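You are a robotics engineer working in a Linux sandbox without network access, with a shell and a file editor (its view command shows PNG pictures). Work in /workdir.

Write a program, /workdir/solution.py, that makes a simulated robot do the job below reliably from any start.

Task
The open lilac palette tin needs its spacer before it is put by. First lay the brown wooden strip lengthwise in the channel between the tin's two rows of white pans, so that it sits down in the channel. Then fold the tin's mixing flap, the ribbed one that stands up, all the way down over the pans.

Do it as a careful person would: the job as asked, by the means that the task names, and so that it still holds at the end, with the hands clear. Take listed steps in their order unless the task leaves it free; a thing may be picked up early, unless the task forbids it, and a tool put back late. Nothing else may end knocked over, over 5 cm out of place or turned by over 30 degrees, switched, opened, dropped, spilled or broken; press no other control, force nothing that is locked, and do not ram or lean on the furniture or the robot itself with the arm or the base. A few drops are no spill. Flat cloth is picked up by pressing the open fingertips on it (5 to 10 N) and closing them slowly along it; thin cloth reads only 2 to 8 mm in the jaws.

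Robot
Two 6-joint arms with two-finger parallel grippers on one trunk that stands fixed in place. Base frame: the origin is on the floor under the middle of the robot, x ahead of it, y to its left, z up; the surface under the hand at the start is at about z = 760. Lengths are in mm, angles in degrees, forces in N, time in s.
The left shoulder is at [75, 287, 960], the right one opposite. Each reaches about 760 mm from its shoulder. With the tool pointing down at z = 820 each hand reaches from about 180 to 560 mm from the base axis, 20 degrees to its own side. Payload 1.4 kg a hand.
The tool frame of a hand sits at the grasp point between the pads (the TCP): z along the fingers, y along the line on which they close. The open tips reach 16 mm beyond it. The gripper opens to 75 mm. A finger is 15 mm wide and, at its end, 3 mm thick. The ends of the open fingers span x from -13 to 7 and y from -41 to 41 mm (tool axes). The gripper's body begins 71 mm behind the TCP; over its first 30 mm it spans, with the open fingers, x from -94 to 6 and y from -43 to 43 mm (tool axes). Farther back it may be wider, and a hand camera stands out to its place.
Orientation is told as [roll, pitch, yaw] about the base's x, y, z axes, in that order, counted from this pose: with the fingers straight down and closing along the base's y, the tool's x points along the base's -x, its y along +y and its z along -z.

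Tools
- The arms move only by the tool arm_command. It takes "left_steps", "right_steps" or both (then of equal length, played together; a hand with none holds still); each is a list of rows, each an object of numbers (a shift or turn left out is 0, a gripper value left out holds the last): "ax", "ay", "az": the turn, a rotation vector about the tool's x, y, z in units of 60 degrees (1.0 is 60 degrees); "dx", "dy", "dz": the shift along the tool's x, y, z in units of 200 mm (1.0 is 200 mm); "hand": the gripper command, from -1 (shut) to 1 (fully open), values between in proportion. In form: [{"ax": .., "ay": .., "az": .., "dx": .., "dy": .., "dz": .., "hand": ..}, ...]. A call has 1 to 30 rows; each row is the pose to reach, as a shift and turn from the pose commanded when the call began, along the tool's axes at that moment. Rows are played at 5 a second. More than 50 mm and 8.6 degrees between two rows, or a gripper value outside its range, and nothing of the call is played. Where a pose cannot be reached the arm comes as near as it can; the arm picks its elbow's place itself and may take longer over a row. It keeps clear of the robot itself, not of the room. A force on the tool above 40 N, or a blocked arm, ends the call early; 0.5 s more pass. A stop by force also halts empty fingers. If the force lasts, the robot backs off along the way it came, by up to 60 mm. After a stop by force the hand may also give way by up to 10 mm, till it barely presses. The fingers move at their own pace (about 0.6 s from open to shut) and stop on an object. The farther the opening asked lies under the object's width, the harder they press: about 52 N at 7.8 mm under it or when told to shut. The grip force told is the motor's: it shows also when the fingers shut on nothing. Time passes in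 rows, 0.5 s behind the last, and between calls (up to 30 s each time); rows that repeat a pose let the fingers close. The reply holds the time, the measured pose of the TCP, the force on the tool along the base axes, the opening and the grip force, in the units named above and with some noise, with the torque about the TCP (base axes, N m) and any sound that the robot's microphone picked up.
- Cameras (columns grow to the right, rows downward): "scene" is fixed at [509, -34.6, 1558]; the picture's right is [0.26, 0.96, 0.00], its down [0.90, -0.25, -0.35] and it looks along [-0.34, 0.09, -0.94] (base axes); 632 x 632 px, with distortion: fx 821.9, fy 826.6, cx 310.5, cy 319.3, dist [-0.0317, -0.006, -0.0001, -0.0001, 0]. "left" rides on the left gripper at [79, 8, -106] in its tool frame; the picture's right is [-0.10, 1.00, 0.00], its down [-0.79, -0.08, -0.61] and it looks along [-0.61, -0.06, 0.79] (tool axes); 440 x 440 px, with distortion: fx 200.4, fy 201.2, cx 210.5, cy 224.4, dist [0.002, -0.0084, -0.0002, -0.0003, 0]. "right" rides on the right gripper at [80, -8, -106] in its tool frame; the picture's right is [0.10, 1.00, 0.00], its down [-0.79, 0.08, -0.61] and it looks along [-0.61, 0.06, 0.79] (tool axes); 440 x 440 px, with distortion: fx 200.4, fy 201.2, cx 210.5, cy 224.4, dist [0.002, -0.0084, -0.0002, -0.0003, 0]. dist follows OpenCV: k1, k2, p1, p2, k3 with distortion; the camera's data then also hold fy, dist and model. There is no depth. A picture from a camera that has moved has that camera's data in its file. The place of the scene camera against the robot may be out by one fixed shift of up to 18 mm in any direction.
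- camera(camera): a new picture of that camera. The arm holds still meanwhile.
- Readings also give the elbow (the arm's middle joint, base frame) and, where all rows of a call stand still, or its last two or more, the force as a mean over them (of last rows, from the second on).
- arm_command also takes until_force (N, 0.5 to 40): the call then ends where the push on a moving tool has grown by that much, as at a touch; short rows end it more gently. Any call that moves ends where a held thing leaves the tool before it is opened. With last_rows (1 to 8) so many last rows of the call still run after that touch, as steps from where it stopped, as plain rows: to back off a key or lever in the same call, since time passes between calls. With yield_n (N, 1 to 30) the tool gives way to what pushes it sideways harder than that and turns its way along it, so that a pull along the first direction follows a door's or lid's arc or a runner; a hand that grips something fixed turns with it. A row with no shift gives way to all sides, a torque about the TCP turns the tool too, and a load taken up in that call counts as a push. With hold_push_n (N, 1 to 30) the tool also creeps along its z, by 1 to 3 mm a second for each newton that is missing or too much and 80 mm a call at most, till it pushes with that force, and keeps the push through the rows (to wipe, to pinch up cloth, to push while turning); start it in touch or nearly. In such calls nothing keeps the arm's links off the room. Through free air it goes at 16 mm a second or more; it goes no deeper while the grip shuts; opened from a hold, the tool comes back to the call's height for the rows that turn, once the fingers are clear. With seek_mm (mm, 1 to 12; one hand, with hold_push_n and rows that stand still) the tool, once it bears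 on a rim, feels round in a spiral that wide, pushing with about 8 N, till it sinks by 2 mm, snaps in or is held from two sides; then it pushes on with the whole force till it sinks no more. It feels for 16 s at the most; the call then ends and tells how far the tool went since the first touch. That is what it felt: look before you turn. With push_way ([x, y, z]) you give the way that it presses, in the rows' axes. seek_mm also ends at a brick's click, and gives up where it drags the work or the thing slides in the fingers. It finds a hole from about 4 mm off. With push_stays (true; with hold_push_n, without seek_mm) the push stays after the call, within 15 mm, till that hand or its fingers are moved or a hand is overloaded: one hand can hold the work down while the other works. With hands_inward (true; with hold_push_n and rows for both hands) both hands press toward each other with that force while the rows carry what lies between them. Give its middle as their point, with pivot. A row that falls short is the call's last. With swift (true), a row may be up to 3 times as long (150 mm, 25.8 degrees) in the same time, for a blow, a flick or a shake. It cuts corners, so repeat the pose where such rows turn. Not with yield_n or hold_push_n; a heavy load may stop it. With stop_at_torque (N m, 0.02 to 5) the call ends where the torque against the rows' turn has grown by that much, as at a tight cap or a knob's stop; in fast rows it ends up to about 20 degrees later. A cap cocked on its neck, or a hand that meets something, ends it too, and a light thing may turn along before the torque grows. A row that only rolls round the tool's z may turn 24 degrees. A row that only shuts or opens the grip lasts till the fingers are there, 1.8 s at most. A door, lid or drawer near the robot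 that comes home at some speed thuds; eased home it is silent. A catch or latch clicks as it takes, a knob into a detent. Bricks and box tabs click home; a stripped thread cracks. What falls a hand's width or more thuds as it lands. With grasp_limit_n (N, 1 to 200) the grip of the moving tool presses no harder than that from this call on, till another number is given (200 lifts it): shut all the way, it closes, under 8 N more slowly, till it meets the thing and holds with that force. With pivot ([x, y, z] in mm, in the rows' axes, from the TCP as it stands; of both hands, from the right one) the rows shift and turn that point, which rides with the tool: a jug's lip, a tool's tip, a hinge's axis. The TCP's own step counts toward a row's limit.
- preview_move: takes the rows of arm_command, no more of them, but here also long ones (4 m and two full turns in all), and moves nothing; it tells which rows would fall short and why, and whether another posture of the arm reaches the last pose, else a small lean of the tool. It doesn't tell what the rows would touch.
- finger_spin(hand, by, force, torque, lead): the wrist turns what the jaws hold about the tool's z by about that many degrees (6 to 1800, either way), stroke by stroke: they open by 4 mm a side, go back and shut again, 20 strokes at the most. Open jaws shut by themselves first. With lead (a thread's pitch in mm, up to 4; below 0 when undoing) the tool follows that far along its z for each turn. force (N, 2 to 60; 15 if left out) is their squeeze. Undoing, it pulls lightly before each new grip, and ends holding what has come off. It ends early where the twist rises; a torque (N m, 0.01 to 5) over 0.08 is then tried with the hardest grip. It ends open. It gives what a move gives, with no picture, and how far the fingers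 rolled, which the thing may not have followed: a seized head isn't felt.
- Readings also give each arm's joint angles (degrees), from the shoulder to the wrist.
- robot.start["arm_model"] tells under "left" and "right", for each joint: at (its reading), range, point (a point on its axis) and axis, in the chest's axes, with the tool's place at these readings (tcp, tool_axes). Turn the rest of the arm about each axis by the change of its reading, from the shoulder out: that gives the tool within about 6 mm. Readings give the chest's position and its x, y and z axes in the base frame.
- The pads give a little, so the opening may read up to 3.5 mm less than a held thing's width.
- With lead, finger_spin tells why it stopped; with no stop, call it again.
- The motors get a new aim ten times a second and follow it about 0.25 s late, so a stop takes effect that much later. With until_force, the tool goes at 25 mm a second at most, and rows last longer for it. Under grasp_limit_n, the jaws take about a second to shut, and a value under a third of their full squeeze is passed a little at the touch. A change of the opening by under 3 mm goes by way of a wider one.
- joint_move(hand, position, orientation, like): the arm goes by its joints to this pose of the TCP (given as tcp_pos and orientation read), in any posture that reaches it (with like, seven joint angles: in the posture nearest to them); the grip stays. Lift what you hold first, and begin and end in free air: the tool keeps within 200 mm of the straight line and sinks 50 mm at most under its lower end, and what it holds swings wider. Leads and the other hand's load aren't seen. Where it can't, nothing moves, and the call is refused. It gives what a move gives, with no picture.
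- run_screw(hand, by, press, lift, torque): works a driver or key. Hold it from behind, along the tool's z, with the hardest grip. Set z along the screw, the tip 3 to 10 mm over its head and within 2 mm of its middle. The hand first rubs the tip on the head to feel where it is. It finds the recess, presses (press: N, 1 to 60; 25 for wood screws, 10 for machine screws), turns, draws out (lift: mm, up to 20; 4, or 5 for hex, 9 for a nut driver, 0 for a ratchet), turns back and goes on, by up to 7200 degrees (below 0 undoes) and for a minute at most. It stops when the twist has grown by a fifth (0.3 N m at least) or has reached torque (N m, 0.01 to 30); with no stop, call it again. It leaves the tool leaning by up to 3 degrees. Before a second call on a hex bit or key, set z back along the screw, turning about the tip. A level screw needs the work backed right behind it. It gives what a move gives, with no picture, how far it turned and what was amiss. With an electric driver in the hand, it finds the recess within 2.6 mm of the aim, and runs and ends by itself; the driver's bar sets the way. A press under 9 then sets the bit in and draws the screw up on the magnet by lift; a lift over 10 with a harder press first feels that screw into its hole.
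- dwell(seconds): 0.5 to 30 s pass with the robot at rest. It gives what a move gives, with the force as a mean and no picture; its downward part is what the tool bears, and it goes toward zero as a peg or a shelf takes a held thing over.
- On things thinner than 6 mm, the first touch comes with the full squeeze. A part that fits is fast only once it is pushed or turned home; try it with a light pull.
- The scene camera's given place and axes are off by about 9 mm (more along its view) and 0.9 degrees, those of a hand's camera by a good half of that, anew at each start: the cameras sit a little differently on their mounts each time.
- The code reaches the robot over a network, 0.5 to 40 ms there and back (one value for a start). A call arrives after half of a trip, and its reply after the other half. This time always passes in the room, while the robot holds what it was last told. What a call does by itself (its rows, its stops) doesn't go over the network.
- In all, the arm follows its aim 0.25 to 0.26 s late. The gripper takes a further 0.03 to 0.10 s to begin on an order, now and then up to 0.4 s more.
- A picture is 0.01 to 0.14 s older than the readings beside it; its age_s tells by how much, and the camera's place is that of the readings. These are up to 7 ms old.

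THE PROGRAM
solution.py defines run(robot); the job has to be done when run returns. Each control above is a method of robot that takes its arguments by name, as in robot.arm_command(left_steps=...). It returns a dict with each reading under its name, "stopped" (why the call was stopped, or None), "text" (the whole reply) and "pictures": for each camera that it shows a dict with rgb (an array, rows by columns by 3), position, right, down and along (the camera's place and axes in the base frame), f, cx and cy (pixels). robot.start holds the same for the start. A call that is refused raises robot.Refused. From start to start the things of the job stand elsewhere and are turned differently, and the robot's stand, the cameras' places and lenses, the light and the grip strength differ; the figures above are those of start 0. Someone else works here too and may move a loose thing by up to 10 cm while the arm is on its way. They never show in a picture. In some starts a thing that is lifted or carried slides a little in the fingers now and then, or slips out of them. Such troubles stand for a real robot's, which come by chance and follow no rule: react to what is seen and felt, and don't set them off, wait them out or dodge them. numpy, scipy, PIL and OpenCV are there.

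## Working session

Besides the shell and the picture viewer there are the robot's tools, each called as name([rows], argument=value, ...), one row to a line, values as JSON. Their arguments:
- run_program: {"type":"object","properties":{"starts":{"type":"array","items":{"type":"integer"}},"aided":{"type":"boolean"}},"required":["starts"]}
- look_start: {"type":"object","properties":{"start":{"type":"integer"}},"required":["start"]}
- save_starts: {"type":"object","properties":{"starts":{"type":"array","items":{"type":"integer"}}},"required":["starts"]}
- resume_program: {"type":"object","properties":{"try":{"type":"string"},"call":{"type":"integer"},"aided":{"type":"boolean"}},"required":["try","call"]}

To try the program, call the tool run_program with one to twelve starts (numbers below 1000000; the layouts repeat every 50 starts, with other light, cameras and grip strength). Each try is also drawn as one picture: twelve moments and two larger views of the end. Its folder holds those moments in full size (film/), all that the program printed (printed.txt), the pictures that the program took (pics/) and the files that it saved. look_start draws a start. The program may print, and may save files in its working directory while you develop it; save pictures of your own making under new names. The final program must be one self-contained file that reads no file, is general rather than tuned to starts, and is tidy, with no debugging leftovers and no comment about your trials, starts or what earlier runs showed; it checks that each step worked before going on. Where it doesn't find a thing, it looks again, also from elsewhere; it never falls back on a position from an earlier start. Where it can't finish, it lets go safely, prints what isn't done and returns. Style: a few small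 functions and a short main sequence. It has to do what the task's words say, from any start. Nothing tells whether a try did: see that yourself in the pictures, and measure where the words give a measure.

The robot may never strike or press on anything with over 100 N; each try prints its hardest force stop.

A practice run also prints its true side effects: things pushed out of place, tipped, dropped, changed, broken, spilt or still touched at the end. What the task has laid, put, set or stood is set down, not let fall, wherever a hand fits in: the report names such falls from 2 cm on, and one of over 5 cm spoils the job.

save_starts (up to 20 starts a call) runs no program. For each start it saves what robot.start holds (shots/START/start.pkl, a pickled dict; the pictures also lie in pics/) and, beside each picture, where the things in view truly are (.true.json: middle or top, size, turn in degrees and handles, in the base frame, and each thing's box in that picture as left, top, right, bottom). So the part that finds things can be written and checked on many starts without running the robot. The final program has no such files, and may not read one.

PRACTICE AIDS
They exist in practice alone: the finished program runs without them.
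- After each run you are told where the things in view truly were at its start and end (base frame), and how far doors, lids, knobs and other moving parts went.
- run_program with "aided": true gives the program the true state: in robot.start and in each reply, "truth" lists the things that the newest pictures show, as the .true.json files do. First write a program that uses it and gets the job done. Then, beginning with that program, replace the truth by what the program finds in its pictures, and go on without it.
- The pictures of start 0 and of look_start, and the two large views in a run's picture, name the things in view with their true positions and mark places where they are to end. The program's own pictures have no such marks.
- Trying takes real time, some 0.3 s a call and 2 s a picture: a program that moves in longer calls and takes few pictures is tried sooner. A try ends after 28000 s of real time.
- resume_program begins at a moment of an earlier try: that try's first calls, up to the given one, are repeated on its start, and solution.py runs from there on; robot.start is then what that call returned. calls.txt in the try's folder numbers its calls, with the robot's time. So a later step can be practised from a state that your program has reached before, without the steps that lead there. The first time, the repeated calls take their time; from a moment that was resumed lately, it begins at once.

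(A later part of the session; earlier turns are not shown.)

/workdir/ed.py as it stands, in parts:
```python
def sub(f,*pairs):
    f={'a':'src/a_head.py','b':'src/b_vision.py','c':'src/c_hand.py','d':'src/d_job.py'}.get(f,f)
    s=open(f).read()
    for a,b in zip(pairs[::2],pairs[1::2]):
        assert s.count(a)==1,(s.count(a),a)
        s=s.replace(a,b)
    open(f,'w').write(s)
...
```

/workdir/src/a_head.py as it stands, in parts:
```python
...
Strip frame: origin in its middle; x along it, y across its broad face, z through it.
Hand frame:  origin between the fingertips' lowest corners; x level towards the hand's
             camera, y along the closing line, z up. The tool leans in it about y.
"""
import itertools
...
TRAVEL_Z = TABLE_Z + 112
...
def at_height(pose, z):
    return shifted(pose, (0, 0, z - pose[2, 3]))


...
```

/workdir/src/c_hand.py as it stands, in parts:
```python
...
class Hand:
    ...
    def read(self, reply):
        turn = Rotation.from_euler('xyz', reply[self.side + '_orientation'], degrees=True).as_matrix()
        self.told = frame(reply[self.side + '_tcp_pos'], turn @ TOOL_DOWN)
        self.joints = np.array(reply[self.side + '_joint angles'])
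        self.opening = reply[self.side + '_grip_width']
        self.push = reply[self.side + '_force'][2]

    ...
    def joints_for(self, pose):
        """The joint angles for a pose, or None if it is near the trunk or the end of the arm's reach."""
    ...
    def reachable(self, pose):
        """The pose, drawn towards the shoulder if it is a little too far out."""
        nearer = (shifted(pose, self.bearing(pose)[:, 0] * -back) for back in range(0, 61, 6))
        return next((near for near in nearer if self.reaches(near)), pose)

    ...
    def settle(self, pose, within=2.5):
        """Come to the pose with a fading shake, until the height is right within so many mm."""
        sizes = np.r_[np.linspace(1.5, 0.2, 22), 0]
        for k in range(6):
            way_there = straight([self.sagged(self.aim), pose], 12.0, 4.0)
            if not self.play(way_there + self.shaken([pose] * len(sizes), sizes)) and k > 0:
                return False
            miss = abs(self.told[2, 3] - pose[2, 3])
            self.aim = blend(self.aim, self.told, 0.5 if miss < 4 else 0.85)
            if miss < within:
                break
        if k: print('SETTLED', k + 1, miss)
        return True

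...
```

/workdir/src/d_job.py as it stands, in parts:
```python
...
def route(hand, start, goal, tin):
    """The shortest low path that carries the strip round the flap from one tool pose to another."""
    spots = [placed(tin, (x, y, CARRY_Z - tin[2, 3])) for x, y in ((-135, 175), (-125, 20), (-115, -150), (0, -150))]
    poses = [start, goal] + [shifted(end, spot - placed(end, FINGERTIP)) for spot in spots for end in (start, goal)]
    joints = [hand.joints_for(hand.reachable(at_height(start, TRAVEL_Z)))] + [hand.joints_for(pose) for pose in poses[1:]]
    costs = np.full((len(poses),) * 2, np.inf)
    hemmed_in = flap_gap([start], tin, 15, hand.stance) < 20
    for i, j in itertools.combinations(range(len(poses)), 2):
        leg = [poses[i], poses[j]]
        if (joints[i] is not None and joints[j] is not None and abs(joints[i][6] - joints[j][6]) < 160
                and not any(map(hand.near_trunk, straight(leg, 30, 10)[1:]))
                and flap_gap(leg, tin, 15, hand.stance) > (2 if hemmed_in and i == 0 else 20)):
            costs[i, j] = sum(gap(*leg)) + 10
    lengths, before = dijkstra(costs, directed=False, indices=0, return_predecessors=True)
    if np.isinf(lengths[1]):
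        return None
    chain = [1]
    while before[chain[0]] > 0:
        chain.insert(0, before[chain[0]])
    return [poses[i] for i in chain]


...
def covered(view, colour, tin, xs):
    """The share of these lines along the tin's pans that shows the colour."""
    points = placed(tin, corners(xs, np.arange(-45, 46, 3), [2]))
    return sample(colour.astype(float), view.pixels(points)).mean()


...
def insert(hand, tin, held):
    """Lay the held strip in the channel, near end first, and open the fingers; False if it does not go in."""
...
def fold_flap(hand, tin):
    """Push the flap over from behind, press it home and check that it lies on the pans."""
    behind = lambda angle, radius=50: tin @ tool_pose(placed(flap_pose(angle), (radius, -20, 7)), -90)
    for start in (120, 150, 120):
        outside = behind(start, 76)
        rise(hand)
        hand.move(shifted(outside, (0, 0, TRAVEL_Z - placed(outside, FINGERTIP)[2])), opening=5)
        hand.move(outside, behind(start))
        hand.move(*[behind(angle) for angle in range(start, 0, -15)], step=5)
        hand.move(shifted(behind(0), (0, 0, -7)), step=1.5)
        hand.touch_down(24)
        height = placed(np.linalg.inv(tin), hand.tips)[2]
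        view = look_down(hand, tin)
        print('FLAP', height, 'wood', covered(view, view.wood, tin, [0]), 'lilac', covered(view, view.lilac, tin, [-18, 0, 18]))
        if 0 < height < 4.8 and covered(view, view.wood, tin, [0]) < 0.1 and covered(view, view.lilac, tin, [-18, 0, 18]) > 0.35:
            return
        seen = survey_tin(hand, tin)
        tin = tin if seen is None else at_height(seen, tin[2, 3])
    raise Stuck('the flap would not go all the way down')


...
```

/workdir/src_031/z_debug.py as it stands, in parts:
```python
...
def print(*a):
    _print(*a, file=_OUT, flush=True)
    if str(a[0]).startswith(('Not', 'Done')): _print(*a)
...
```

run_program(starts=[88,9,23,30,32,35], aided=true)

```text
start 88: the program ran to its end; ended at 201 s after 118 calls; force stops 0; side effects: none; picture: runs/033_start88/film.png
truly, at the start (base frame, mm): wooden strip middle [410.0, 156.0, 766.0], turned -60.0 degrees; pan rack channel top [459.0, -5.0, 765.0], turned -90.0 degrees; mixing flap middle [419.0, -5.0, 809.0], turned to 100.0 degrees (shut 0.0, open 184.0); pan rack spring tab middle [430.0, 45.0, 769.0], turned to -1.3 degrees (shut -5.0, open 12.0); half pan middle [440.0, 45.0, 770.0], turned -90.0 degrees; pan rack spring tab middle [430.0, 28.0, 769.0], turned to -1.3 degrees (shut -5.0, open 12.0); half pan middle [440.0, 28.0, 770.0], turned -90.0 degrees; pan rack spring tab middle [430.0, 12.0, 769.0], turned to -1.3 degrees (shut -5.0, open 12.0); half pan middle [440.0, 12.0, 770.0], turned -90.0 degrees; pan rack spring tab middle [430.0, -5.0, 769.0], turned to -1.3 degrees (shut -5.0, open 12.0); half pan middle [477.0, 45.0, 770.0], turned -90.0 degrees; half pan middle [440.0, -5.0, 770.0], turned -90.0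 degrees; pan rack spring tab middle [430.0, -22.0, 769.0], turned to -1.3 degrees (shut -5.0, open 12.0); half pan middle [477.0, 28.0, 770.0], turned -90.0 degrees; pan rack spring tab middle [430.0, -55.0, 769.0], turned to -1.3 degrees (shut -5.0, open 12.0); pan rack spring tab middle [488.0, 45.0, 769.0], turned to -1.3 degrees (shut -5.0, open 12.0)
truly, at the end (base frame, mm): wooden strip middle [459.0, -3.0, 770.0], turned -91.0 degrees; pan rack channel top [460.0, -6.0, 765.0], turned -91.0 degrees; mixing flap middle [459.0, -5.0, 777.0], turned to -0.0 degrees (shut 0.0, open 184.0); steel ruler middle [460.0, 540.0, 761.0], turned -89.0 degrees; paint tube middle [612.0, -387.0, 769.0], turned -78.0 degrees; paint tube middle [607.0, -308.0, 769.0], turned -86.0 degrees; paint tube middle [602.0, -283.0, 769.0], turned -89.0 degrees; paint tube middle [604.0, -256.0, 769.0], turned -90.0 degrees; paint tube middle [600.0, -224.0, 769.0], turned -87.0 degrees; half pan middle [478.0, 44.0, 770.0], turned -91.0 degrees; eraser middle [515.0, 670.0, 766.0], turned -65.0 degrees; half pan middle [478.0, 27.0, 770.0], turned -91.0 degrees; half pan middle [478.0, 11.0, 770.0], turned -91.0 degrees; palette tin middle [458.0, -5.0, 769.0], turned -90.0 degrees; pan rack middle [460.0, -6.0, 768.0], turned -91.0 degrees; half pan middle [478.0, -6.0, 770.0], turned -91.0 degrees
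truly, parts that move: mixing flap turns from 0 (shut) to 184 (open) degrees: 100 at the start, -0 to 100.2 on the way, -0 at the end; pan rack spring tab turns from -5 (shut) to 12 (open) degrees: -1.3 at the start, -1.3 to -1.3 on the way, -1.3 at the end; pan rack spring tab turns from -5 (shut) to 12 (open) degrees: -1.3 at the start, -1.3 to -1.3 on the way, -1.3 at the end; pan rack spring tab turns from -5 (shut) to 12 (open) degrees: -1.3 at the start, -1.3 to -1.3 on the way, -1.3 at the end; pan rack spring tab turns from -5 (shut) to 12 (open) degrees: -1.3 at the start, -1.3 to -1.3 on the way, -1.3 at the end; pan rack spring tab turns from -5 (shut) to 12 (open) degrees: -1.3 at the start, -1.3 to -1.3 on the way, -1.3 at the end; pan rack spring tab turns from -5 (shut) to 12 (open) degrees: -1.3 at the start, -1.3 to -1.3 on the way, -1.3 at the end; pan rack spring tab turns from -5 (shut) to 12 (open) degrees: -1.3 at the start, -1.3 to -1.3 on the way, -1.3 at the end
Done: the strip lies in the channel and the flap is down.

start 9: the program ran to its end; ended at 214 s after 127 calls; force stops 0; side effects: none; picture: runs/033_start9/film.png
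truly, at the start (base frame, mm): wooden strip middle [382.0, 110.0, 765.0], turned -5.0 degrees; pan rack channel top [459.0, -55.0, 765.0], turned -90.0 degrees; mixing flap middle [419.0, -55.0, 809.0], turned to 100.0 degrees (shut 0.0, open 184.0); pan rack spring tab middle [430.0, -72.0, 769.0], turned to -1.3 degrees (shut -5.0, open 12.0); half pan middle [440.0, -105.0, 770.0], turned -90.0 degrees; half pan middle [440.0, -88.0, 770.0], turned -90.0 degrees; pan rack spring tab middle [430.0, -55.0, 769.0], turned to -1.3 degrees (shut -5.0, open 12.0); half pan middle [440.0, -72.0, 770.0], turned -90.0 degrees; half pan middle [440.0, -55.0, 770.0], turned -90.0 degrees; pan rack spring tab middle [430.0, -38.0, 769.0], turned to -1.3 degrees (shut -5.0, open 12.0); half pan middle [440.0, -38.0, 770.0], turned -90.0 degrees; pan rack spring tab middle [430.0, -22.0, 769.0], turned to -1.3 degrees (shut -5.0, open 12.0); half pan middle [440.0, -22.0, 770.0], turned -90.0 degrees; half pan middle [477.0, -105.0, 770.0], turned -90.0 degrees; palette tin middle [459.0, -55.0, 769.0], turned -90.0 degrees; pan rack middle [459.0, -55.0, 768.0], turned -90.0 degrees
truly, at the end (base frame, mm): wooden strip middle [458.0, -56.0, 770.0], turned -91.0 degrees; pan rack channel top [459.0, -55.0, 765.0], turned -91.0 degrees; mixing flap middle [460.0, -54.0, 777.0], turned to -0.0 degrees (shut 0.0, open 184.0); steel ruler middle [460.0, 490.0, 761.0], turned -89.0 degrees; pencil middle [505.0, 469.0, 763.0], turned -93.0 degrees; paint tube middle [602.0, -389.0, 769.0], turned -91.0 degrees; paint tube middle [602.0, -333.0, 769.0], turned -89.0 degrees; paint tube middle [603.0, -413.0, 769.0], turned -86.0 degrees; paint tube middle [607.0, -358.0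, 769.0], turned -86.0 degrees; paint tube middle [604.0, -306.0, 769.0], turned -90.0 degrees; watercolour paper sheet middle [595.0, 450.0, 760.0]; paint tube middle [600.0, -274.0, 769.0], turned -87.0 degrees; paint tube middle [612.0, -437.0, 769.0], turned -78.0 degrees; eraser middle [515.0, 620.0, 766.0], turned -65.0 degrees; tube cap middle [641.0, -389.0, 774.0], turned -91.0 degrees; half pan middle [477.0, -73.0, 770.0], turned -91.0 degrees
truly, parts that move: mixing flap turns from 0 (shut) to 184 (open) degrees: 100 at the start, -0 to 100.2 on the way, -0 at the end; pan rack spring tab turns from -5 (shut) to 12 (open) degrees: -1.3 at the start, -1.3 to 0 on the way, 0 at the end; pan rack spring tab turns from -5 (shut) to 12 (open) degrees: -1.3 at the start, -1.3 to -1.3 on the way, -1.3 at the end; pan rack spring tab turns from -5 (shut) to 12 (open) degrees: -1.3 at the start, -1.3 to -1.3 on the way, -1.3 at the end; pan rack spring tab turns from -5 (shut) to 12 (open) degrees: -1.3 at the start, -1.3 to -1.3 on the way, -1.3 at the end; pan rack spring tab turns from -5 (shut) to 12 (open) degrees: -1.3 at the start, -1.4 to -1.3 on the way, -1.4 at the end; pan rack spring tab turns from -5 (shut) to 12 (open) degrees: -1.3 at the start, -1.3 to -1.3 on the way, -1.3 at the end; pan rack spring tab turns from -5 (shut) to 12 (open) degrees: -1.3 at the start, -1.3 to -1.3 on the way, -1.3 at the end
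Done: the strip lies in the channel and the flap is down.

start 23: the program ran to its end; ended at 210 s after 116 calls; force stops 0; side effects: none; picture: runs/033_start23/film.png
truly, at the start (base frame, mm): wooden strip middle [372.0, 136.0, 766.0], turned 101.0 degrees; pan rack channel top [409.0, -55.0, 765.0], turned -90.0 degrees; mixing flap middle [369.0, -55.0, 809.0], turned to 100.0 degrees (shut 0.0, open 184.0); half pan middle [390.0, -105.0, 770.0], turned -90.0 degrees; half pan middle [390.0, -88.0, 770.0], turned -90.0 degrees; half pan middle [427.0, -105.0, 770.0], turned -90.0 degrees; half pan middle [390.0, -72.0, 770.0], turned -90.0 degrees; half pan middle [427.0, -88.0, 770.0], turned -90.0 degrees; half pan middle [390.0, -5.0, 770.0], turned -90.0 degrees; half pan middle [390.0, -55.0, 770.0], turned -90.0 degrees; half pan middle [427.0, -72.0, 770.0], turned -90.0 degrees; half pan middle [390.0, -22.0, 770.0], turned -90.0 degrees; palette tin middle [409.0, -55.0, 769.0], turned -90.0 degrees; pan rack middle [409.0, -55.0, 768.0], turned -90.0 degrees; half pan middle [427.0, -5.0, 770.0], turned -90.0 degrees; half pan middle [427.0, -55.0, 770.0], turned -90.0 degrees
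truly, at the end (base frame, mm): wooden strip middle [408.0, -54.0, 770.0], turned 90.0 degrees; pan rack channel top [409.0, -56.0, 765.0], turned -90.0 degrees; mixing flap middle [410.0, -55.0, 777.0], turned to -0.0 degrees (shut 0.0, open 184.0); steel ruler middle [410.0, 490.0, 761.0], turned -89.0 degrees; pencil middle [455.0, 469.0, 763.0], turned -93.0 degrees; paint tube middle [552.0, -389.0, 769.0], turned -91.0 degrees; paint tube middle [553.0, -413.0, 769.0], turned -86.0 degrees; paint tube middle [557.0, -358.0, 769.0], turned -86.0 degrees; paint tube middle [554.0, -306.0, 769.0], turned -90.0 degrees; paint tube middle [550.0, -274.0, 769.0], turned -87.0 degrees; watercolour paper sheet middle [545.0, 450.0, 760.0]; paint tube middle [562.0, -437.0, 769.0], turned -78.0 degrees; tube cap middle [591.0, -389.0, 774.0], turned -91.0 degrees; tube cap middle [591.0, -410.0, 774.0], turned -86.0 degrees; tube cap middle [599.0, -429.0, 774.0], turned -78.0 degrees; eraser middle [465.0, 620.0, 766.0], turned -65.0 degrees
truly, parts that move: mixing flap turns from 0 (shut) to 184 (open) degrees: 100 at the start, -0 to 100.2 on the way, -0 at the end; palette lid turns from 0 (shut) to 180 (open) degrees: 180 at the start, 180 to 180 on the way, 180 at the end; pan rack spring tab turns from -5 (shut) to 12 (open) degrees: -1.3 at the start, -1.7 to -0 on the way, -1.7 at the end; pan rack spring tab turns from -5 (shut) to 12 (open) degrees: -1.3 at the start, -1.3 to -1.3 on the way, -1.3 at the end; pan rack spring tab turns from -5 (shut) to 12 (open) degrees: -1.3 at the start, -1.3 to -1.3 on the way, -1.3 at the end; pan rack spring tab turns from -5 (shut) to 12 (open) degrees: -0.9 at the start, -0.9 to -0.9 on the way, -0.9 at the end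; pan rack spring tab turns from -5 (shut) to 12 (open) degrees: -0.9 at the start, -0.9 to -0.9 on the way, -0.9 at the end; pan rack spring tab turns from -5 (shut) to 12 (open) degrees: -0.9 at the start, -0.9 to -0.9 on the way, -0.9 at the end
Done: the strip lies in the channel and the flap is down.

start 30: the program ran to its end; ended at 181 s after 111 calls; force stops 0; side effects: none; picture: runs/033_start30/film.png
truly, at the start (base frame, mm): wooden strip middle [315.0, 153.0, 765.0], turned -179.0 degrees; pan rack channel top [409.0, -5.0, 765.0], turned -90.0 degrees; mixing flap middle [369.0, -5.0, 809.0], turned to 100.0 degrees (shut 0.0, open 184.0); half pan middle [390.0, -55.0, 770.0], turned -90.0 degrees; half pan middle [390.0, -38.0, 770.0], turned -90.0 degrees; half pan middle [390.0, -22.0, 770.0], turned -90.0 degrees; half pan middle [427.0, -55.0, 770.0], turned -90.0 degrees; half pan middle [390.0, -5.0, 770.0], turned -90.0 degrees; half pan middle [427.0, -38.0, 770.0], turned -90.0 degrees; half pan middle [427.0, -22.0, 770.0], turned -90.0 degrees; half pan middle [390.0, 12.0, 770.0], turned -90.0 degrees; palette tin middle [409.0, -5.0, 769.0], turned -90.0 degrees; pan rack middle [409.0, -5.0, 768.0], turned -90.0 degrees; half pan middle [427.0, -5.0, 770.0], turned -90.0 degrees; half pan middle [390.0, 28.0, 770.0], turned -90.0 degrees; half pan middle [427.0, 12.0, 770.0], turned -90.0 degrees
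truly, at the end (base frame, mm): wooden strip middle [411.0, -9.0, 770.0], turned 90.0 degrees; pan rack channel top [411.0, -6.0, 765.0], turned -90.0 degrees; mixing flap middle [410.0, -5.0, 777.0], turned to -0.0 degrees (shut 0.0, open 184.0); steel ruler middle [410.0, 540.0, 761.0], turned -89.0 degrees; pencil middle [455.0, 519.0, 763.0], turned -93.0 degrees; paint tube middle [553.0, -363.0, 769.0], turned -86.0 degrees; paint tube middle [552.0, -339.0, 769.0], turned -91.0 degrees; paint tube middle [562.0, -387.0, 769.0], turned -78.0 degrees; paint tube middle [557.0, -308.0, 769.0], turned -86.0 degrees; paint tube middle [552.0, -283.0, 769.0], turned -89.0 degrees; paint tube middle [554.0, -256.0, 769.0], turned -90.0 degrees; watercolour paper sheet middle [545.0, 500.0, 760.0]; paint tube middle [550.0, -224.0, 769.0], turned -87.0 degrees; tube cap middle [588.0, -222.0, 774.0], turned -87.0 degrees; half pan middle [393.0, 44.0, 770.0], turned -90.0 degrees; eraser middle [465.0, 670.0, 766.0], turned -65.0 degrees
truly, parts that move: mixing flap turns from 0 (shut) to 184 (open) degrees: 100 at the start, -0 to 100.1 on the way, -0 at the end; pan rack spring tab turns from -5 (shut) to 12 (open) degrees: -1.3 at the start, -1.4 to -1.3 on the way, -1.4 at the end; palette lid turns from 0 (shut) to 180 (open) degrees: 180 at the start, 180 to 180 on the way, 180 at the end; pan rack spring tab turns from -5 (shut) to 12 (open) degrees: -1.3 at the start, -1.3 to -1.3 on the way, -1.3 at the end; pan rack spring tab turns from -5 (shut) to 12 (open) degrees: -1.3 at the start, -1.3 to -1.3 on the way, -1.3 at the end; pan rack spring tab turns from -5 (shut) to 12 (open) degrees: -1.3 at the start, -1.3 to -1.3 on the way, -1.3 at the end;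 pan rack spring tab turns from -5 (shut) to 12 (open) degrees: -1.3 at the start, -1.3 to -1.3 on the way, -1.3 at the end; pan rack spring tab turns from -5 (shut) to 12 (open) degrees: -0 at the start, -0 to -0 on the way, -0 at the end
Done: the strip lies in the channel and the flap is down.

start 32: the program ran to its end; ended at 182 s after 113 calls; force stops 0; side effects: none; picture: runs/033_start32/film.png
truly, at the start (base frame, mm): wooden strip middle [359.0, 114.0, 765.0], turned -106.0 degrees; pan rack channel top [409.0, -55.0, 765.0], turned -90.0 degrees; mixing flap middle [369.0, -55.0, 809.0], turned to 100.0 degrees (shut 0.0, open 184.0); half pan middle [390.0, -5.0, 770.0], turned -90.0 degrees; half pan middle [390.0, -105.0, 770.0], turned -90.0 degrees; half pan middle [390.0, -88.0, 770.0], turned -90.0 degrees; half pan middle [390.0, -22.0, 770.0], turned -90.0 degrees; half pan middle [390.0, -72.0, 770.0], turned -90.0 degrees; half pan middle [390.0, -55.0, 770.0], turned -90.0 degrees; half pan middle [390.0, -38.0, 770.0], turned -90.0 degrees; half pan middle [427.0, -105.0, 770.0], turned -90.0 degrees; half pan middle [427.0, -88.0, 770.0], turned -90.0 degrees; half pan middle [427.0, -22.0, 770.0], turned -90.0 degrees; palette tin middle [409.0, -55.0, 769.0], turned -90.0 degrees; half pan middle [427.0, -72.0, 770.0], turned -90.0 degrees; pan rack middle [409.0, -55.0, 768.0], turned -90.0 degrees
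truly, at the end (base frame, mm): wooden strip middle [408.0, -54.0, 770.0], turned -90.0 degrees; pan rack channel top [408.0, -56.0, 765.0], turned -90.0 degrees; mixing flap middle [410.0, -55.0, 777.0], turned to -0.0 degrees (shut 0.0, open 184.0); steel ruler middle [410.0, 490.0, 761.0], turned -89.0 degrees; pencil middle [455.0, 469.0, 763.0], turned -93.0 degrees; paint tube middle [552.0, -389.0, 769.0], turned -91.0 degrees; paint tube middle [552.0, -333.0, 769.0], turned -89.0 degrees; paint tube middle [557.0, -358.0, 769.0], turned -86.0 degrees; paint tube middle [553.0, -413.0, 769.0], turned -86.0 degrees; paint tube middle [554.0, -306.0, 769.0], turned -90.0 degrees; watercolour paper sheet middle [545.0, 450.0, 760.0]; paint tube middle [550.0, -274.0, 769.0], turned -87.0 degrees; paint tube middle [562.0, -437.0, 769.0], turned -78.0 degrees; half pan middle [389.0, -106.0, 770.0], turned -90.0 degrees; half pan middle [426.0, -106.0, 770.0], turned -90.0 degrees; tube cap middle [591.0, -389.0, 774.0], turned -91.0 degrees
truly, parts that move: mixing flap turns from 0 (shut) to 184 (open) degrees: 100 at the start, -0 to 100.2 on the way, -0 at the end; pan rack spring tab turns from -5 (shut) to 12 (open) degrees: -1.3 at the start, -1.3 to -1.3 on the way, -1.3 at the end; pan rack spring tab turns from -5 (shut) to 12 (open) degrees: -1.3 at the start, -1.3 to -1.3 on the way, -1.3 at the end; pan rack spring tab turns from -5 (shut) to 12 (open) degrees: -1.3 at the start, -1.3 to -1.3 on the way, -1.3 at the end; palette lid turns from 0 (shut) to 180 (open) degrees: 180 at the start, 180 to 180 on the way, 180 at the end; pan rack spring tab turns from -5 (shut) to 12 (open) degrees: -1.3 at the start, -1.4 to -1.3 on the way, -1.3 at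 the end; pan rack spring tab turns from -5 (shut) to 12 (open) degrees: -1.3 at the start, -1.3 to 0.1 on the way, 0.1 at the end; pan rack spring tab turns from -5 (shut) to 12 (open) degrees: -1.3 at the start, -1.3 to -1.3 on the way, -1.3 at the end
Done: the strip lies in the channel and the flap is down.

start 35: the program ran to its end; ended at 203 s after 126 calls; force stops 0; side effects: none; picture: runs/033_start35/film.png
truly, at the start (base frame, mm): wooden strip middle [285.0, 156.0, 765.0], turned -164.0 degrees; pan rack channel top [409.0, -5.0, 765.0], turned -90.0 degrees; mixing flap middle [369.0, -5.0, 809.0], turned to 100.0 degrees (shut 0.0, open 184.0); half pan middle [390.0, -55.0, 770.0], turned -90.0 degrees; half pan middle [390.0, -38.0, 770.0], turned -90.0 degrees; half pan middle [390.0, -22.0, 770.0], turned -90.0 degrees; half pan middle [390.0, -5.0, 770.0], turned -90.0 degrees; half pan middle [390.0, 12.0, 770.0], turned -90.0 degrees; half pan middle [390.0, 28.0, 770.0], turned -90.0 degrees; half pan middle [427.0, -55.0, 770.0], turned -90.0 degrees; palette tin middle [409.0, -5.0, 769.0], turned -90.0 degrees; pan rack middle [409.0, -5.0, 768.0], turned -90.0 degrees; half pan middle [427.0, -38.0, 770.0], turned -90.0 degrees; half pan middle [390.0, 45.0, 770.0], turned -90.0 degrees; half pan middle [427.0, -22.0, 770.0], turned -90.0 degrees; half pan middle [427.0, -5.0, 770.0], turned -90.0 degrees
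truly, at the end (base frame, mm): wooden strip middle [412.0, -1.0, 770.0], turned 90.0 degrees; pan rack channel top [412.0, -3.0, 765.0], turned -90.0 degrees; mixing flap middle [414.0, -3.0, 777.0], turned to -0.0 degrees (shut 0.0, open 184.0); steel ruler middle [410.0, 540.0, 761.0], turned -89.0 degrees; pencil middle [455.0, 519.0, 763.0], turned -93.0 degrees; paint tube middle [553.0, -363.0, 769.0], turned -86.0 degrees; paint tube middle [552.0, -339.0, 769.0], turned -91.0 degrees; paint tube middle [562.0, -387.0, 769.0], turned -78.0 degrees; paint tube middle [557.0, -308.0, 769.0], turned -86.0 degrees; paint tube middle [552.0, -283.0, 769.0], turned -89.0 degrees; paint tube middle [554.0, -256.0, 769.0], turned -90.0 degrees; watercolour paper sheet middle [545.0, 500.0, 760.0]; tube cap middle [591.0, -360.0, 774.0], turned -86.0 degrees; tube cap middle [591.0, -339.0, 774.0], turned -91.0 degrees; paint tube middle [550.0, -224.0, 769.0], turned -87.0 degrees; tube cap middle [599.0, -379.0, 774.0], turned -78.0 degrees
truly, parts that move: mixing flap turns from 0 (shut) to 184 (open) degrees: 100 at the start, -0 to 100.3 on the way, -0 at the end; pan rack spring tab turns from -5 (shut) to 12 (open) degrees: -1.3 at the start, -1.3 to -1.3 on the way, -1.3 at the end; palette lid turns from 0 (shut) to 180 (open) degrees: 180 at the start, 180 to 180 on the way, 180 at the end; pan rack spring tab turns from -5 (shut) to 12 (open) degrees: -1.3 at the start, -1.3 to -1.3 on the way, -1.3 at the end; pan rack spring tab turns from -5 (shut) to 12 (open) degrees: -1.3 at the start, -1.3 to -1.3 on the way, -1.3 at the end; pan rack spring tab turns from -5 (shut) to 12 (open) degrees: -1.3 at the start, -1.3 to -1.3 on the way, -1.3 at the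 end; pan rack spring tab turns from -5 (shut) to 12 (open) degrees: -1.3 at the start, -1.3 to -1.3 on the way, -1.3 at the end; pan rack spring tab turns from -5 (shut) to 12 (open) degrees: -1.3 at the start, -1.3 to -1.3 on the way, -1.3 at the end
Done: the strip lies in the channel and the flap is down.
```

```bash
cd /workdir && python3 sm.py 033; for s in 88 9 23 30 32 35; do echo -n "$s: "; grep -E "picture scene" runs/033_start$s/trace.txt | sed -E 's/.*scene \[\(\[([^]]*)\], ([-0-9.]*), ([0-9]*).*/[\1 y\2 t\3]/; s/\.0//g' | uniq | tr '\n' ' '; echo; done; rm -rf src_033; cp -r src src_033
```

```text
start9 [213.6s] GRIP left -12.0 -10.0 <13:str 0.09> GRIP left -12.0 7.0 PICK l 1.4 d4.0 w13.8 held@37 [11.5 0.3 -5.8](332 197 790 y-6) GRIP right 10.0 26.0 PICK r 3.2 d5.5 w13.7 held@76 [-11.6 -0.7 -2.5](336 -11 789 y-91) ROLL 12 s(1.9,17.1) L s(-3.8,6.6) s(-1.9,7.5) D s(0.0,-2.2) s(-1.3,-5.6) S s(-1.0,-7.2) s(-0.3,-6.1) WOOD 1.00 TOP@113 x1 3.2 sv0 {[120]thud} FLAP 2.5 wood 0.0 lilac 0.7 Done:
start23 [209.9s] GRIP left -12.0 -10.0 PICK l 6.0 d4.9 w14.0 held@22 [ 6.7 0.5 -7. ](329 157 794 y101) {[25]REACH x1} <46:str 0.61> GRIP right 10.0 26.0 PICK r 1.6 d5.8 w13.7 held@63 [-11. -0.5 -0.7](274 177 796 y105) ROLL 12 s(0.3,22.0) L s(-3.4,4.8) s(-1.5,7.4) s(-3.7,7.7) s(-2.6,7.1) D s(0.5,-0.9) s(-1.1,-5.7) S s(-0.9,-6.8) s(0.0,-6.4) WOOD 1.00 TOP@104 x1 2.1 sv0 {[111]thud} FLAP 2.4 wood 0.0 lilac 0.6 Done:
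start30 [181.3s] GRIP left -12.0 -10.0 PICK l 2.9 d5.0 w13.9 held@23 [ 7.9 0.5 -9.1](313 153 790 y-178) GRIP right 10.0 26.0 PICK r 4.2 d4.7 w13.7 held@64 [-10.2 -0.8 -4.4](285 10 789 y94) <65:tin 0.32> ROLL 12 s(1.8,20.7) L s(-0.9,8.6) s(-2.7,6.3) D s(-2.0,-2.3) S s(-1.2,-7.6) s(-0.5,-7.5) WOOD 0.99 TOP@99 x1 3.5 sv0 {[106]thud} FLAP 2.5 wood 0.0 lilac 0.8 Done:
start32 [182.4s] GRIP left 40.0 22.0 PICK l 3.1 d5.3 w13.7 held@23 [-39.6 0. -0.3](356 115 791 y-105) GRIP right 10.0 26.0 PICK r 1.4 d5.2 w13.7 held@63 [-11.3 -0.5 -1.1](285 -16 791 y-89) <64:tin 0.46> ROLL 12 s(4.3,20.8) L s(-2.6,5.5) D s(-0.2,-2.5) s(-0.4,-5.9) S s(-0.1,-7.4) s(0.5,-5.5) WOOD 1.00 TOP@99 x0 2.7 sv0 {[106]thud} FLAP 2.1 wood 0.0 lilac 0.7 Done:
start35 [203.1s] GRIP left -12.0 -10.0 <13:str 0.00> GRIP left -12.0 -10.0 PICK l 4.4 d4.7 w14.0 held@36 [ 7.1 0.7 -11. ](253 214 792 y-174) GRIP right 10.0 26.0 PICK r 1.5 d4.4 w13.6 held@77 [-9.9 -0.3 -2.1](279 4 789 y89) <78:tin 0.56> ROLL 12 s(1.4,25.5) L s(-2.5,4.1) D s(-1.1,-3.3) S s(-0.2,-6.9) s(0.2,-7.0) WOOD 1.00 TOP@110 x1 2.4 sv0 {[117]thud} FLAP 3.0 wood 0.0 lilac 0.9 Done:
start88 [201.2s] GRIP left 40.0 22.0 PICK l -1.4 d5.0 w13.7 held@26 [-41.4 0.2 2.1](407 156 790 y-60) <52:str 0.50> GRIP right 10.0 26.0 PICK r 1.3 d4.8 w13.6 held@69 [-9.5 -0.2 -1.4](336 26 788 y-87) ROLL 12 s(1.2,23.6) L s(-1.8,2.6) D s(-0.4,-4.2) s(-0.4,-6.4) S s(-0.1,-7.6) s(0.2,-5.8) WOOD 1.00 TOP@104 x0 3.1 sv0 {[111]thud} FLAP 2.7 wood 0.0 lilac 0.8 Done:
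88: [410, 156, 766 y-60 t1] [407, 156, 790 y-60 t0] [338, 28, 765 y-86 t0] [336, 26, 788 y-87 t1] [459, -3, 770 y-91 t0] 
9: [382, 110, 765 y-5 t0] [335, 197, 765 y-6 t0] [332, 197, 791 y-6 t1] [341, -9, 765 y-92 t0] [336, -11, 789 y-91 t1] [458, -56, 770 y-91 t0] 
23: [372, 136, 766 y101 t1] [329, 157, 794 y101 t1] [277, 180, 765 y105 t0] [274, 177, 796 y105 t1] [408, -54, 770 y90 t0] 
30: [315, 153, 765 y-179 t0] [313, 153, 790 y-178 t0] [289, 13, 765 y93 t0] [285, 10, 789 y94 t1] [411, -9, 770 y91 t0] 
32: [359, 114, 765 y-106 t0] [356, 115, 791 y-105 t1] [286, -15, 765 y-88 t0] [285, -16, 791 y-89 t1] [408, -54, 770 y-90 t0] 
35: [285, 156, 765 y-164 t0] [256, 214, 765 y-174 t0] [253, 214, 792 y-174 t1] [281, 7, 765 y89 t0] [279, 5, 790 y89 t1] [411, -2, 770 y90 t0] 
```

```bash
cd /workdir && cat > tmp/q3.py <<'EOF'
import glob,re,numpy as np
rows=[]
for d in sorted(glob.glob('runs/02[89]*')+glob.glob('runs/03[013]*')):
    tv=dp=z=None; last=None
    for l in open(d+'/trace.txt'):
        if l.startswith('PICK right'): tv=float(l.split()[-1])
        if l.startswith('PICK depth'): dp=float(l.split()[2])
        m=re.search(r'picture right \[\(\[[^,]*, [^,]*, ([\d.]*)\], [-\d.]*, (\d+)',l)
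        if m: z=float(m[1]); tilt=int(m[2])
        if l.startswith('SIGHT'): last=(z,float(l.split()[-1]),tilt)
        if l.startswith('FAULT'): tv=None
        if l.startswith('TOP') and last and tv is not None and last[1]<3.2:
            rows.append((tv,dp,last[0],last[1])); print(d[5:].ljust(12),'t-v %.1f d %.1f true z %.0f tips %.1f tilt %d'%(tv,dp,*last)); last=None
r=np.array(rows); A=np.c_[np.ones(len(r)),r[:,0]]
print(np.linalg.lstsq(A,r[:,2]-r[:,1],rcond=None)[0], np.std(r[:,2]-r[:,1]))
EOF
python3 tmp/q3.py
```

```text
028_start12  t-v 3.1 d 4.6 true z 775 tips 2.5 tilt 3
028_start26  t-v 2.3 d 4.8 true z 776 tips 2.1 tilt 3
028_start27  t-v 1.8 d 4.0 true z 775 tips 2.0 tilt 4
028_start39  t-v 1.1 d 4.2 true z 775 tips 2.2 tilt 2
028_start62  t-v 2.3 d 4.8 true z 775 tips 1.7 tilt 3
028_start77  t-v 1.5 d 4.2 true z 775 tips 1.8 tilt 3
029_start21  t-v 1.7 d 4.3 true z 775 tips 1.8 tilt 3
029_start25  t-v 1.1 d 4.4 true z 775 tips 1.5 tilt 3
029_start28  t-v 2.7 d 5.0 true z 776 tips 1.9 tilt 4
029_start29  t-v 3.7 d 4.2 true z 774 tips 1.5 tilt 3
029_start37  t-v 4.3 d 4.3 true z 775 tips 2.3 tilt 3
031_start0   t-v 3.7 d 4.9 true z 776 tips 2.0 tilt 3
031_start2   t-v 2.4 d 5.1 true z 776 tips 1.4 tilt 178
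031_start3   t-v 3.7 d 4.6 true z 775 tips 1.8 tilt 3
031_start4   t-v 3.2 d 5.3 true z 777 tips 2.7 tilt 179
033_start23  t-v 1.6 d 5.8 true z 776 tips 1.3 tilt 3
033_start30  t-v 4.2 d 4.7 true z 775 tips 2.0 tilt 5
033_start32  t-v 1.4 d 5.2 true z 776 tips 1.8 tilt 2
033_start35  t-v 1.5 d 4.4 true z 775 tips 1.7 tilt 3
033_start88  t-v 1.3 d 4.8 true z 775 tips 2.2 tilt 3
033_start9   t-v 3.2 d 5.5 true z 776 tips 2.2 tilt 3
[ 7.70698193e+02 -2.28732128e-02] 0.4156244403473929
```

```bash
cd /workdir && mkdir -p fin && python3 - <<'EOF'
import re
for f in ('a_head','b_vision','c_hand','d_job'):
    L=open(f'src/{f}.py').read().split('\n')
    L=[l for l in L if not re.match(r"\s*(if k: )?print\('[A-Z]+'",l)]
    open(f'fin/{f}.py','w').write('\n'.join(L))
EOF
cat > tmp/e.py <<'EOF'
import sys; sys.path.insert(0,'.')
from ed import *
c,d,a='fin/c_hand.py','fin/d_job.py','fin/a_head.py'
sub(c,"for k in range(6):","for attempt in range(6):","and k > 0:","and attempt > 0:")
sub(d,"""    joints = [hand.joints_for(hand.reachable(at_height(start, TRAVEL_Z)))] + [hand.joints_for(pose) for pose in poses[1:]]
""","""    joints = [hand.joints_for(pose) for pose in [hand.reachable(at_height(start, TRAVEL_Z))] + poses[1:]]
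""",
"""        if 0 < height < 4.8 and covered(view, view.wood, tin, [0]) < 0.1 and covered(view, view.lilac, tin, [-18, 0, 18]) > 0.35:
""","""        hidden = covered(view, view.wood, tin, [0]) < 0.1 and covered(view, view.lilac, tin, [-18, 0, 18]) > 0.35
        if hidden and 0 < height < 4.8:
""")
sub(a,"""Hand frame:  origin between the fingertips' lowest corners; x level towards the hand's
             camera, y along the closing line, z up. The tool leans in it about y.
""","""A hand's heading is the level direction from its fingertips towards its camera.
""")
EOF
python3 tmp/e.py; cat fin/[a-d]_*.py > solution.py; python3 -m pyflakes solution.py; awk 'length>118{print FNR": "length}' solution.py; grep -n "print(" solution.py; wc -l solution.py; cat fin/d_job.py | sed -n '95,520p'
```

```text
751:            print('PICK depth', GRIP_DEPTH - hand.tips[2] + height, 'width', hand.opening)
778:    print('PICK held', placed(tool_pose((0, 0, 0), 0) @ np.linalg.inv(hand.pose), strip[:3, 3]))
1007:        print('Done: the strip lies in the channel and the flap is down.')
1009:        print(f'Not done: {undone} ({reason}).')
1012 solution.py

def look_down(hand, tin):
    rise(hand)
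    hand.move(tin @ tool_pose((-25, -55, 97), -90), opening=75)
    return hand.look()


def survey_tin(hand, tin):
    """Look at the tin from above; its pose as this hand sees it, or None if it is not near there."""
    view = look_down(hand, tin)
    tin, share = fit_tin(view, spot_tin(view, yaw_of(tin) + np.arange(-12, 13, 4)), rough=True)
    return upright(hand.level_by(tin)) if share > 0.6 else None


def find_tin(robot, hands):
    """The tin's pose for the right hand, and its rough pose as it was first seen."""
    for view in lookouts(robot, hands):
        rough = tin_in(view)
        if rough is not None:
            tin = survey_tin(hands[1], rough)
            if tin is not None:
                return tin, rough
            park(hands[1])
    raise Stuck('the tin was not found')


def tin_moved(robot, rough):
    now = tin_in(scene_view(robot))
    return now is not None and gap(now, rough)[0] > 12


def strip_in(view):
    """The strip's pose in this view, lying flat or on edge, or None."""
    for guess in spot_strip(view)[:3]:
        for roll in (0, 90):
            strip, share = fit_strip([view], guess @ frame(turn=(roll, 0, 0)))
            if share > 0.55:
                return strip
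    return None


def find_strip(robot, hands):
    for view in lookouts(robot, hands):
        strip = strip_in(view)
        if strip is not None:
            return at_height(upright(strip), TABLE_Z + STRIP[2] / 2)
    raise Stuck('the strip was not found')


def covered(view, colour, tin, xs):
    """The share of these lines along the tin's pans that shows the colour."""
    points = placed(tin, corners(xs, np.arange(-45, 46, 3), [2]))
    return sample(colour.astype(float), view.pixels(points)).mean()


# ---------------------------------------------------------------- handling the strip

def press_pose(strip, z, turn, roll):
    """The pose of shut fingers that come down on the strip's middle, turned and rolled aside."""
    up = z - strip[2, 3]
    aside = roll / 8 - np.tan(np.radians(roll)) * max(up - 20, 0)
    return upright(strip) @ frame(turn=(0, 0, turn)) @ frame((0, aside, up), (roll, 0, 0)) @ tool_pose((0, 0, 0), 0)


def carry_goal(hand, tin):
    """The left hand takes the strip to the front of the flap, the right hand to the channel's end."""
    x, y, yaw = (-130, 20, 90) if hand.side == 'left' else (0, -142, -90)
    return hand.astride(tin @ frame((x, y, 0), (0, 0, yaw)), CARRY_Z)


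def both_ways(strip):
    return [strip, strip @ frame(turn=(0, 0, 180))]


def choose_grip(hands, strip, tin, failed=(), grips=GRIPS):
    """A hand, its stance set, that can take the strip and carry it on, and the strip's pose to suit; or None."""
    beside = [np.linalg.norm(off_tin(placed(strip, (0, y, 0)), tin)) for y in (-20, 0, 20)]
    if beside[1] > 0 and min(beside) < 6:
        return None
    for side, offset, lean in grips:
        hand = hands[side == 'right']
        hand.stance = tool_pose((offset, 0, 0), 0, lean)
        goal = carry_goal(hand, tin)
        for end in sorted(both_ways(strip), key=lambda end: gap(hand.astride(end, CARRY_Z), goal)[1]):
            column = [hand.astride(end, z) for z in (TRAVEL_Z, strip[2, 3])]
            if (not any(hand is other and max(gap(end, place)) < 15 for other, place in failed)
                    and hand.reaches(*column)
                    and flap_gap(column, tin, 30, hand.stance) > (14 if beside[1] > 0 else 2)
                    and route(hand, hand.astride(end, CARRY_Z), goal, tin)):
                return hand, end
    return None


def open_ways(hands, strip, tin, tried):
    """The slides that take the strip clear of the tin to where it can be gripped, best first."""
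    room = lambda way: min(np.linalg.norm(off_tin(point + way, tin))
                           for point in placed(strip, corners(range(-54, 55, 18), [0], [0])))
    ways = [length * frame(turn=(0, 0, yaw))[:3, 0] for length in (60, 100, 140) for yaw in range(0, 360, 30)]
    for way in sorted(ways, key=lambda way: np.linalg.norm(way) - 2 * min(room(way), 80)):
        if any(gap(strip, place)[0] < 20 and way @ old > 0.8 * np.linalg.norm(way) * np.linalg.norm(old)
               for place, old in tried):
            continue
        if (min(room(way * share) for share in (0.2, 0.4, 0.7, 1)) > min(room(0), 25) - 1
                and all(choose_grip(hands, shifted(strip, way * share), tin, (), GRIPS[:2]) for share in (0.8, 1))):
            yield way


def choose_drag(hands, strip, tin, tried):
    """How to slide the strip into the open: the hand, its turn and roll over the strip, and the way."""
    best, choice = 0, None
    for way in itertools.islice(open_ways(hands, strip, tin, tried), 6):
        for hand, turn, roll in itertools.product(hands, (0, 180, 90, -90), (0, -15, 15, -30, 30)):
            path = [press_pose(strip, z, turn, roll) for z in (TRAVEL_Z, strip[2, 3] + 20, strip[2, 3] + 5)]
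            path.append(shifted(path[-1], way))
            if hand.reaches(*path):
                merit = min(flap_gap(path, tin, 3), 20) - abs(roll) / 10
                if merit > best:
                    best, choice = merit, (hand, turn, roll, way)
        if best > 12:
            break
    if choice is None:
        raise Stuck('no hand can get at the strip')
    return choice


def approach(hand, strip, pose_over, opening, heights):
    """Bring the fingers down over the strip by sight; its exact pose, or None if it is not there."""
    hand.move(pose_over(strip, TRAVEL_Z), opening=opening)
    hand.move(pose_over(strip, TABLE_Z + 60))
    seen = strip_in(hand.look())
    if seen is None:
        return None
    seen = max(both_ways(seen), key=lambda end: end[:3, 0] @ strip[:3, 0])
    if np.any(np.greater(gap(upright(seen), strip), (45, 15))):
        return None
    for above in heights:
        if not hand.settle(pose_over(seen, seen[2, 3] + above)):
            return None
        seen, share = fit_strip([hand.look()], seen)
        if share < 0.55:
            return None
    return unrolled(seen)


def drag(strip, hand, turn, roll, way):
    """Press the fingertips on the strip and slide it along this way."""
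    pose_over = lambda seen, z: press_pose(seen, z, turn, roll)
    strip = approach(hand, strip, pose_over, 3, (34, 20))
    if strip is not None:
        hand.glide(pose_over(strip, strip[2, 3] + 8))
        if hand.touch_down(32):
            hand.move(shifted(hand.sagged(hand.aim), way * (1 + 12 / np.linalg.norm(way))), step=5)
    rise(hand)


def close_on(hand, strip, height):
    """Shut the fingers with their tips at this height; True if they hold the strip and nothing more."""
    for _ in range(3):
        hand.settle(hand.astride(strip, height), within=0.9)
        if hand.tips[2] < height + 4:
            hand.grip(0)
            print('PICK depth', GRIP_DEPTH - hand.tips[2] + height, 'width', hand.opening)
            if not hand.holding:
                break
            if hand.opening > STRIP[1] + 0.5:
                height += 2
            elif hand.tips[2] < height + 2.5:
                return True
            hand.grip(34)
        hand.aim = blend(hand.aim, hand.told, 0.5)
    return False


def pick(hand, strip):
    """Grip the strip by its upper half and lift it; its pose in the tool frame, or None."""
    strip = approach(hand, strip, hand.astride, 34, (22, 7))
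    if strip is None:
        return None
    hand.move(hand.astride(strip, strip[2, 3] - 4))
    hand.touch_down(24)
    bottom = strip[2, 3] - STRIP[2] / 2
    if -1.5 < hand.tips[2] - bottom < 4.5:
        hand.felt_over_seen = hand.tips[2] - bottom
    if not close_on(hand, strip, bottom + hand.felt_over_seen + STRIP[2] - GRIP_DEPTH):
        return None
    held = between(hand.pose, strip)
    rise(hand, hand.tips[2] + 30)
    strip, share = fit_strip([hand.look()], hand.pose @ held, (5, 10, 1, 2, 3, 5))
    print('PICK held', placed(tool_pose((0, 0, 0), 0) @ np.linalg.inv(hand.pose), strip[:3, 3]))
    return between(hand.pose, strip) if hand.holding and hand.opening > 12 and share > 0.55 else None


def carry(hand, tin):
    """Take the held strip low over the table to this hand's goal; False if it does not get there."""
    rise(hand, CARRY_Z)
    path = route(hand, hand.pose, carry_goal(hand, tin), tin)
    return path is not None and all(hand.holding and hand.move(pose) for pose in path) and hand.holding


def let_go(hand):
    """Set down what the hand holds, open it and lift it clear."""
    if hand.holding:
        hand.touch_down(60)
    if hand.shut:
        ease = max(hand.told[2, 3] - hand.aim[2, 3] - 6, 0)
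        hand.move(shifted(hand.sagged(hand.aim), (0, 0, ease)))
        hand.grip(hand.opening + 8)
    rise(hand)


def sight(hand, tin, held):
    """The tin's pose and the held strip's pose in the tool frame from one picture, or None."""
    view = hand.look()
    strip, strip_share = fit_strip([view], hand.pose @ held, (5, 2, 0.3, 0.5, 2, 1))
    view.hide(placed(strip, STRIP_CORNERS))
    tin, tin_share = fit_tin(view, tin, rough=False)
    if strip_share < 0.5 or tin_share < 0.6 or not hand.holding:
        return None
    return tin, between(hand.pose, strip)


def channel_pose(tin, held, x, z, roll, dip):
    """The tool's pose with the strip's underside at x and z, its lid-side edge and near end lowered."""
    underside = tin @ frame((x, CHANNEL_AIM, z), (0, 0, -90)) @ frame(turn=(0, dip, 0)) @ frame(turn=(-roll, 0, 0))
    return underside @ frame((0, 0, STRIP[2] / 2)) @ np.linalg.inv(held)


def ends_of(hand, tin, held):
    """The ends of the held strip's underside in the tin frame, the near one first."""
    return placed(between(tin, hand.pose @ held), STRIP_ENDS)


def near_end_in(hand, seen, depth):
    return seen is not None and ends_of(hand, *seen)[0, 2] < -depth


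def line_up(hand, seen, x, roll):
    """Hold the strip tilted just over the channel; what the last picture showed, or None."""
    for _ in range(4):
        hand.settle(channel_pose(*seen, x, 15, roll, 8))
        seen = sight(hand, *seen)
        if seen is None:
            break
        ends = ends_of(hand, *seen)
        if np.abs(ends[:, 0] - x).max() < 1 and abs(ends[:, 1].mean() - CHANNEL_AIM) < 2.5:
            break
    return seen


def dip_corner(hand, seen, x, roll):
    """Let the strip's lowest corner down between the walls; what the last picture showed, or None."""
    for _ in range(3):
        hand.glide(channel_pose(*seen, x, 1.5, roll, 8))
        seen = sight(hand, *seen)
        if seen is None:
            break
        across, _, height = ends_of(hand, *seen)[0]
        if height < (0 if across < -0.6 else -4.5):
            break
        hand.aim = hand.told
    return seen


def slide_in(hand, seen, roll):
    """Slide the dipped corner against the lid-side wall, where the near end sinks in."""
    hand.glide(channel_pose(*seen, 4, -6, roll / 2, 6))
    return sight(hand, *seen)


def insert(hand, tin, held):
    """Lay the held strip in the channel, near end first, and open the fingers; False if it does not go in."""
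    hand.move(hand.astride(tin @ frame(turn=(0, 0, -90)), max(CARRY_Z, tin[2, 3] + 24)))
    roll = next((r for r in range(12, 0, -1) if hand.reaches(channel_pose(tin, held, 0, 15, r, 8))), 0)
    seen = sight(hand, tin, held)
    for x in (-2.3, -3.2, -1.5, -2.3):
        seen = seen and line_up(hand, seen, x, roll)
        seen = seen and dip_corner(hand, seen, x, roll)
        seen = seen and slide_in(hand, seen, roll)
        if near_end_in(hand, seen, 5):
            hand.glide(channel_pose(*seen, 0.5, -8.5, 0, 0.5))
            seen = sight(hand, *seen)
            if near_end_in(hand, seen, 4.5):
                hand.grip(19)
                return True
        if seen is None:
            break
        hand.glide(shifted(hand.pose, (0, 0, 12)))
    return False


def bring(hand, tin, held):
    """Take the strip one stage on: to the other hand, onto its broad side, or into the channel (True)."""
    if not carry(hand, tin) or hand.side == 'left':
        return False
    if hand.opening < 12:
        tips = frame(hand.tips)
        hand.move(tips @ frame(turn=-46 * tin[:3, 1]) @ np.linalg.inv(tips) @ hand.pose)
    elif held is not None:
        if insert(hand, tin, held):
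            return True
        if hand.holding:
            carry(hand, tin)
    return False


def fetch(robot, hands, tin, rough, failed, dragged):
    """Look for the strip and make one move with it, not one that has failed; True if that laid it."""
    strip = tin @ between(rough, find_strip(robot, hands))
    if not off_tin(strip[:3, 3], tin).any():
        strip = shifted(strip, (0, 0, TIN_HEIGHT))
    grip = choose_grip(hands, strip, tin, failed)
    if grip is None:
        slide = choose_drag(hands, strip, tin, dragged)
        dragged.append((strip, slide[-1]))
        drag(strip, *slide)
        return False
    hand, held = grip[0], pick(*grip)
    if not hand.holding:
        failed.append(grip)
    laid = hand.holding and not tin_moved(robot, rough) and bring(hand, tin, held)
    let_go(hand)
    return laid


# ---------------------------------------------------------------- the strip in the channel

def over_channel(tin, z, x=0):
    return tin @ tool_pose((x, -GRIP_OFFSET, z), -90)


def close_up(hand, tin):
    """The tin's pose from close by, or None."""
    tin, share = fit_tin(hand.look(), tin, rough=False)
    return upright(tin) if share > 0.66 else None


def hover(hand, tin, opening, heights):
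    """Bring the fingers down over the channel by sight; the tin's pose from there, or None."""
    hand.move(over_channel(tin, 60), opening=opening)
    for z in heights:
        hand.settle(over_channel(tin, z))
        tin = close_up(hand, tin)
        if tin is None:
            break
    return tin


def pull_out(hand, tin):
    """Shut the fingers just above the pans and take out a strip that stands proud; False if it does not."""
    tin = hover(hand, tin, 34, (24, 12))
    caught = tin is not None and close_on(hand, tin @ frame(turn=(0, 0, -90)), tin[2, 3] + 4.5)
    if caught:
        bring(hand, tin, None)
    let_go(hand)
    return caught


def press_home(hand, tin):
    """Press on the strip; the tin's pose at the height felt if the strip is level with the pans, else None."""
    tin = hover(hand, tin, 5, (24,))
    if tin is not None:
        hand.settle(over_channel(tin, 14, -2.5))
        hand.touch_down(32)
        tin = close_up(hand, tin)
    if tin is None:
        return None
    aside, _, proud = placed(np.linalg.inv(tin), hand.tips)
    return at_height(tin, hand.tips[2]) if abs(aside) < 10 and 0.5 < proud < 5 else None


def lay_strip(robot, hands):
    """Get the strip seated in the channel; returns the tin's pose at the height where it was felt."""
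    hand, laid, failed, dragged = hands[1], False, [], []
    for _ in range(15):
        tin, rough = find_tin(robot, hands)
        view = hand.look()
        if covered(view, view.wood, tin, [0]) < 0.7:
            laid = fetch(robot, hands, tin, rough, failed, dragged)
        elif laid:
            felt, laid = press_home(hand, tin), False
            if felt is not None:
                return felt
        else:
            laid = not pull_out(hand, tin)
    raise Stuck('the strip would not go into the channel')


# ---------------------------------------------------------------- the flap

def fold_flap(hand, tin):
    """Push the flap over from behind, press it home and check that it lies on the pans."""
    behind = lambda angle, radius=50: tin @ tool_pose(placed(flap_pose(angle), (radius, -20, 7)), -90)
    for start in (120, 150, 120):
        outside = behind(start, 76)
        rise(hand)
        hand.move(shifted(outside, (0, 0, TRAVEL_Z - placed(outside, FINGERTIP)[2])), opening=5)
        hand.move(outside, behind(start))
        hand.move(*[behind(angle) for angle in range(start, 0, -15)], step=5)
        hand.move(shifted(behind(0), (0, 0, -7)), step=1.5)
        hand.touch_down(24)
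        height = placed(np.linalg.inv(tin), hand.tips)[2]
        view = look_down(hand, tin)
        hidden = covered(view, view.wood, tin, [0]) < 0.1 and covered(view, view.lilac, tin, [-18, 0, 18]) > 0.35
        if hidden and 0 < height < 4.8:
            return
        seen = survey_tin(hand, tin)
        tin = tin if seen is None else at_height(seen, tin[2, 3])
    raise Stuck('the flap would not go all the way down')


def run(robot):
    hands = Hand(robot, 'left'), Hand(robot, 'right')
    undone = 'the strip is not laid and the flap is not folded'
    try:
        tin = lay_strip(robot, hands)
        undone = 'the strip is laid, but the flap is not folded'
        fold_flap(hands[1], tin)
        print('Done: the strip lies in the channel and the flap is down.')
    except (Stuck, robot.Refused) as reason:
        print(f'Not done: {undone} ({reason}).')
    for hand in hands:
        let_go(hand)
        park(hand)
python3.13: No module named pyflakes
```

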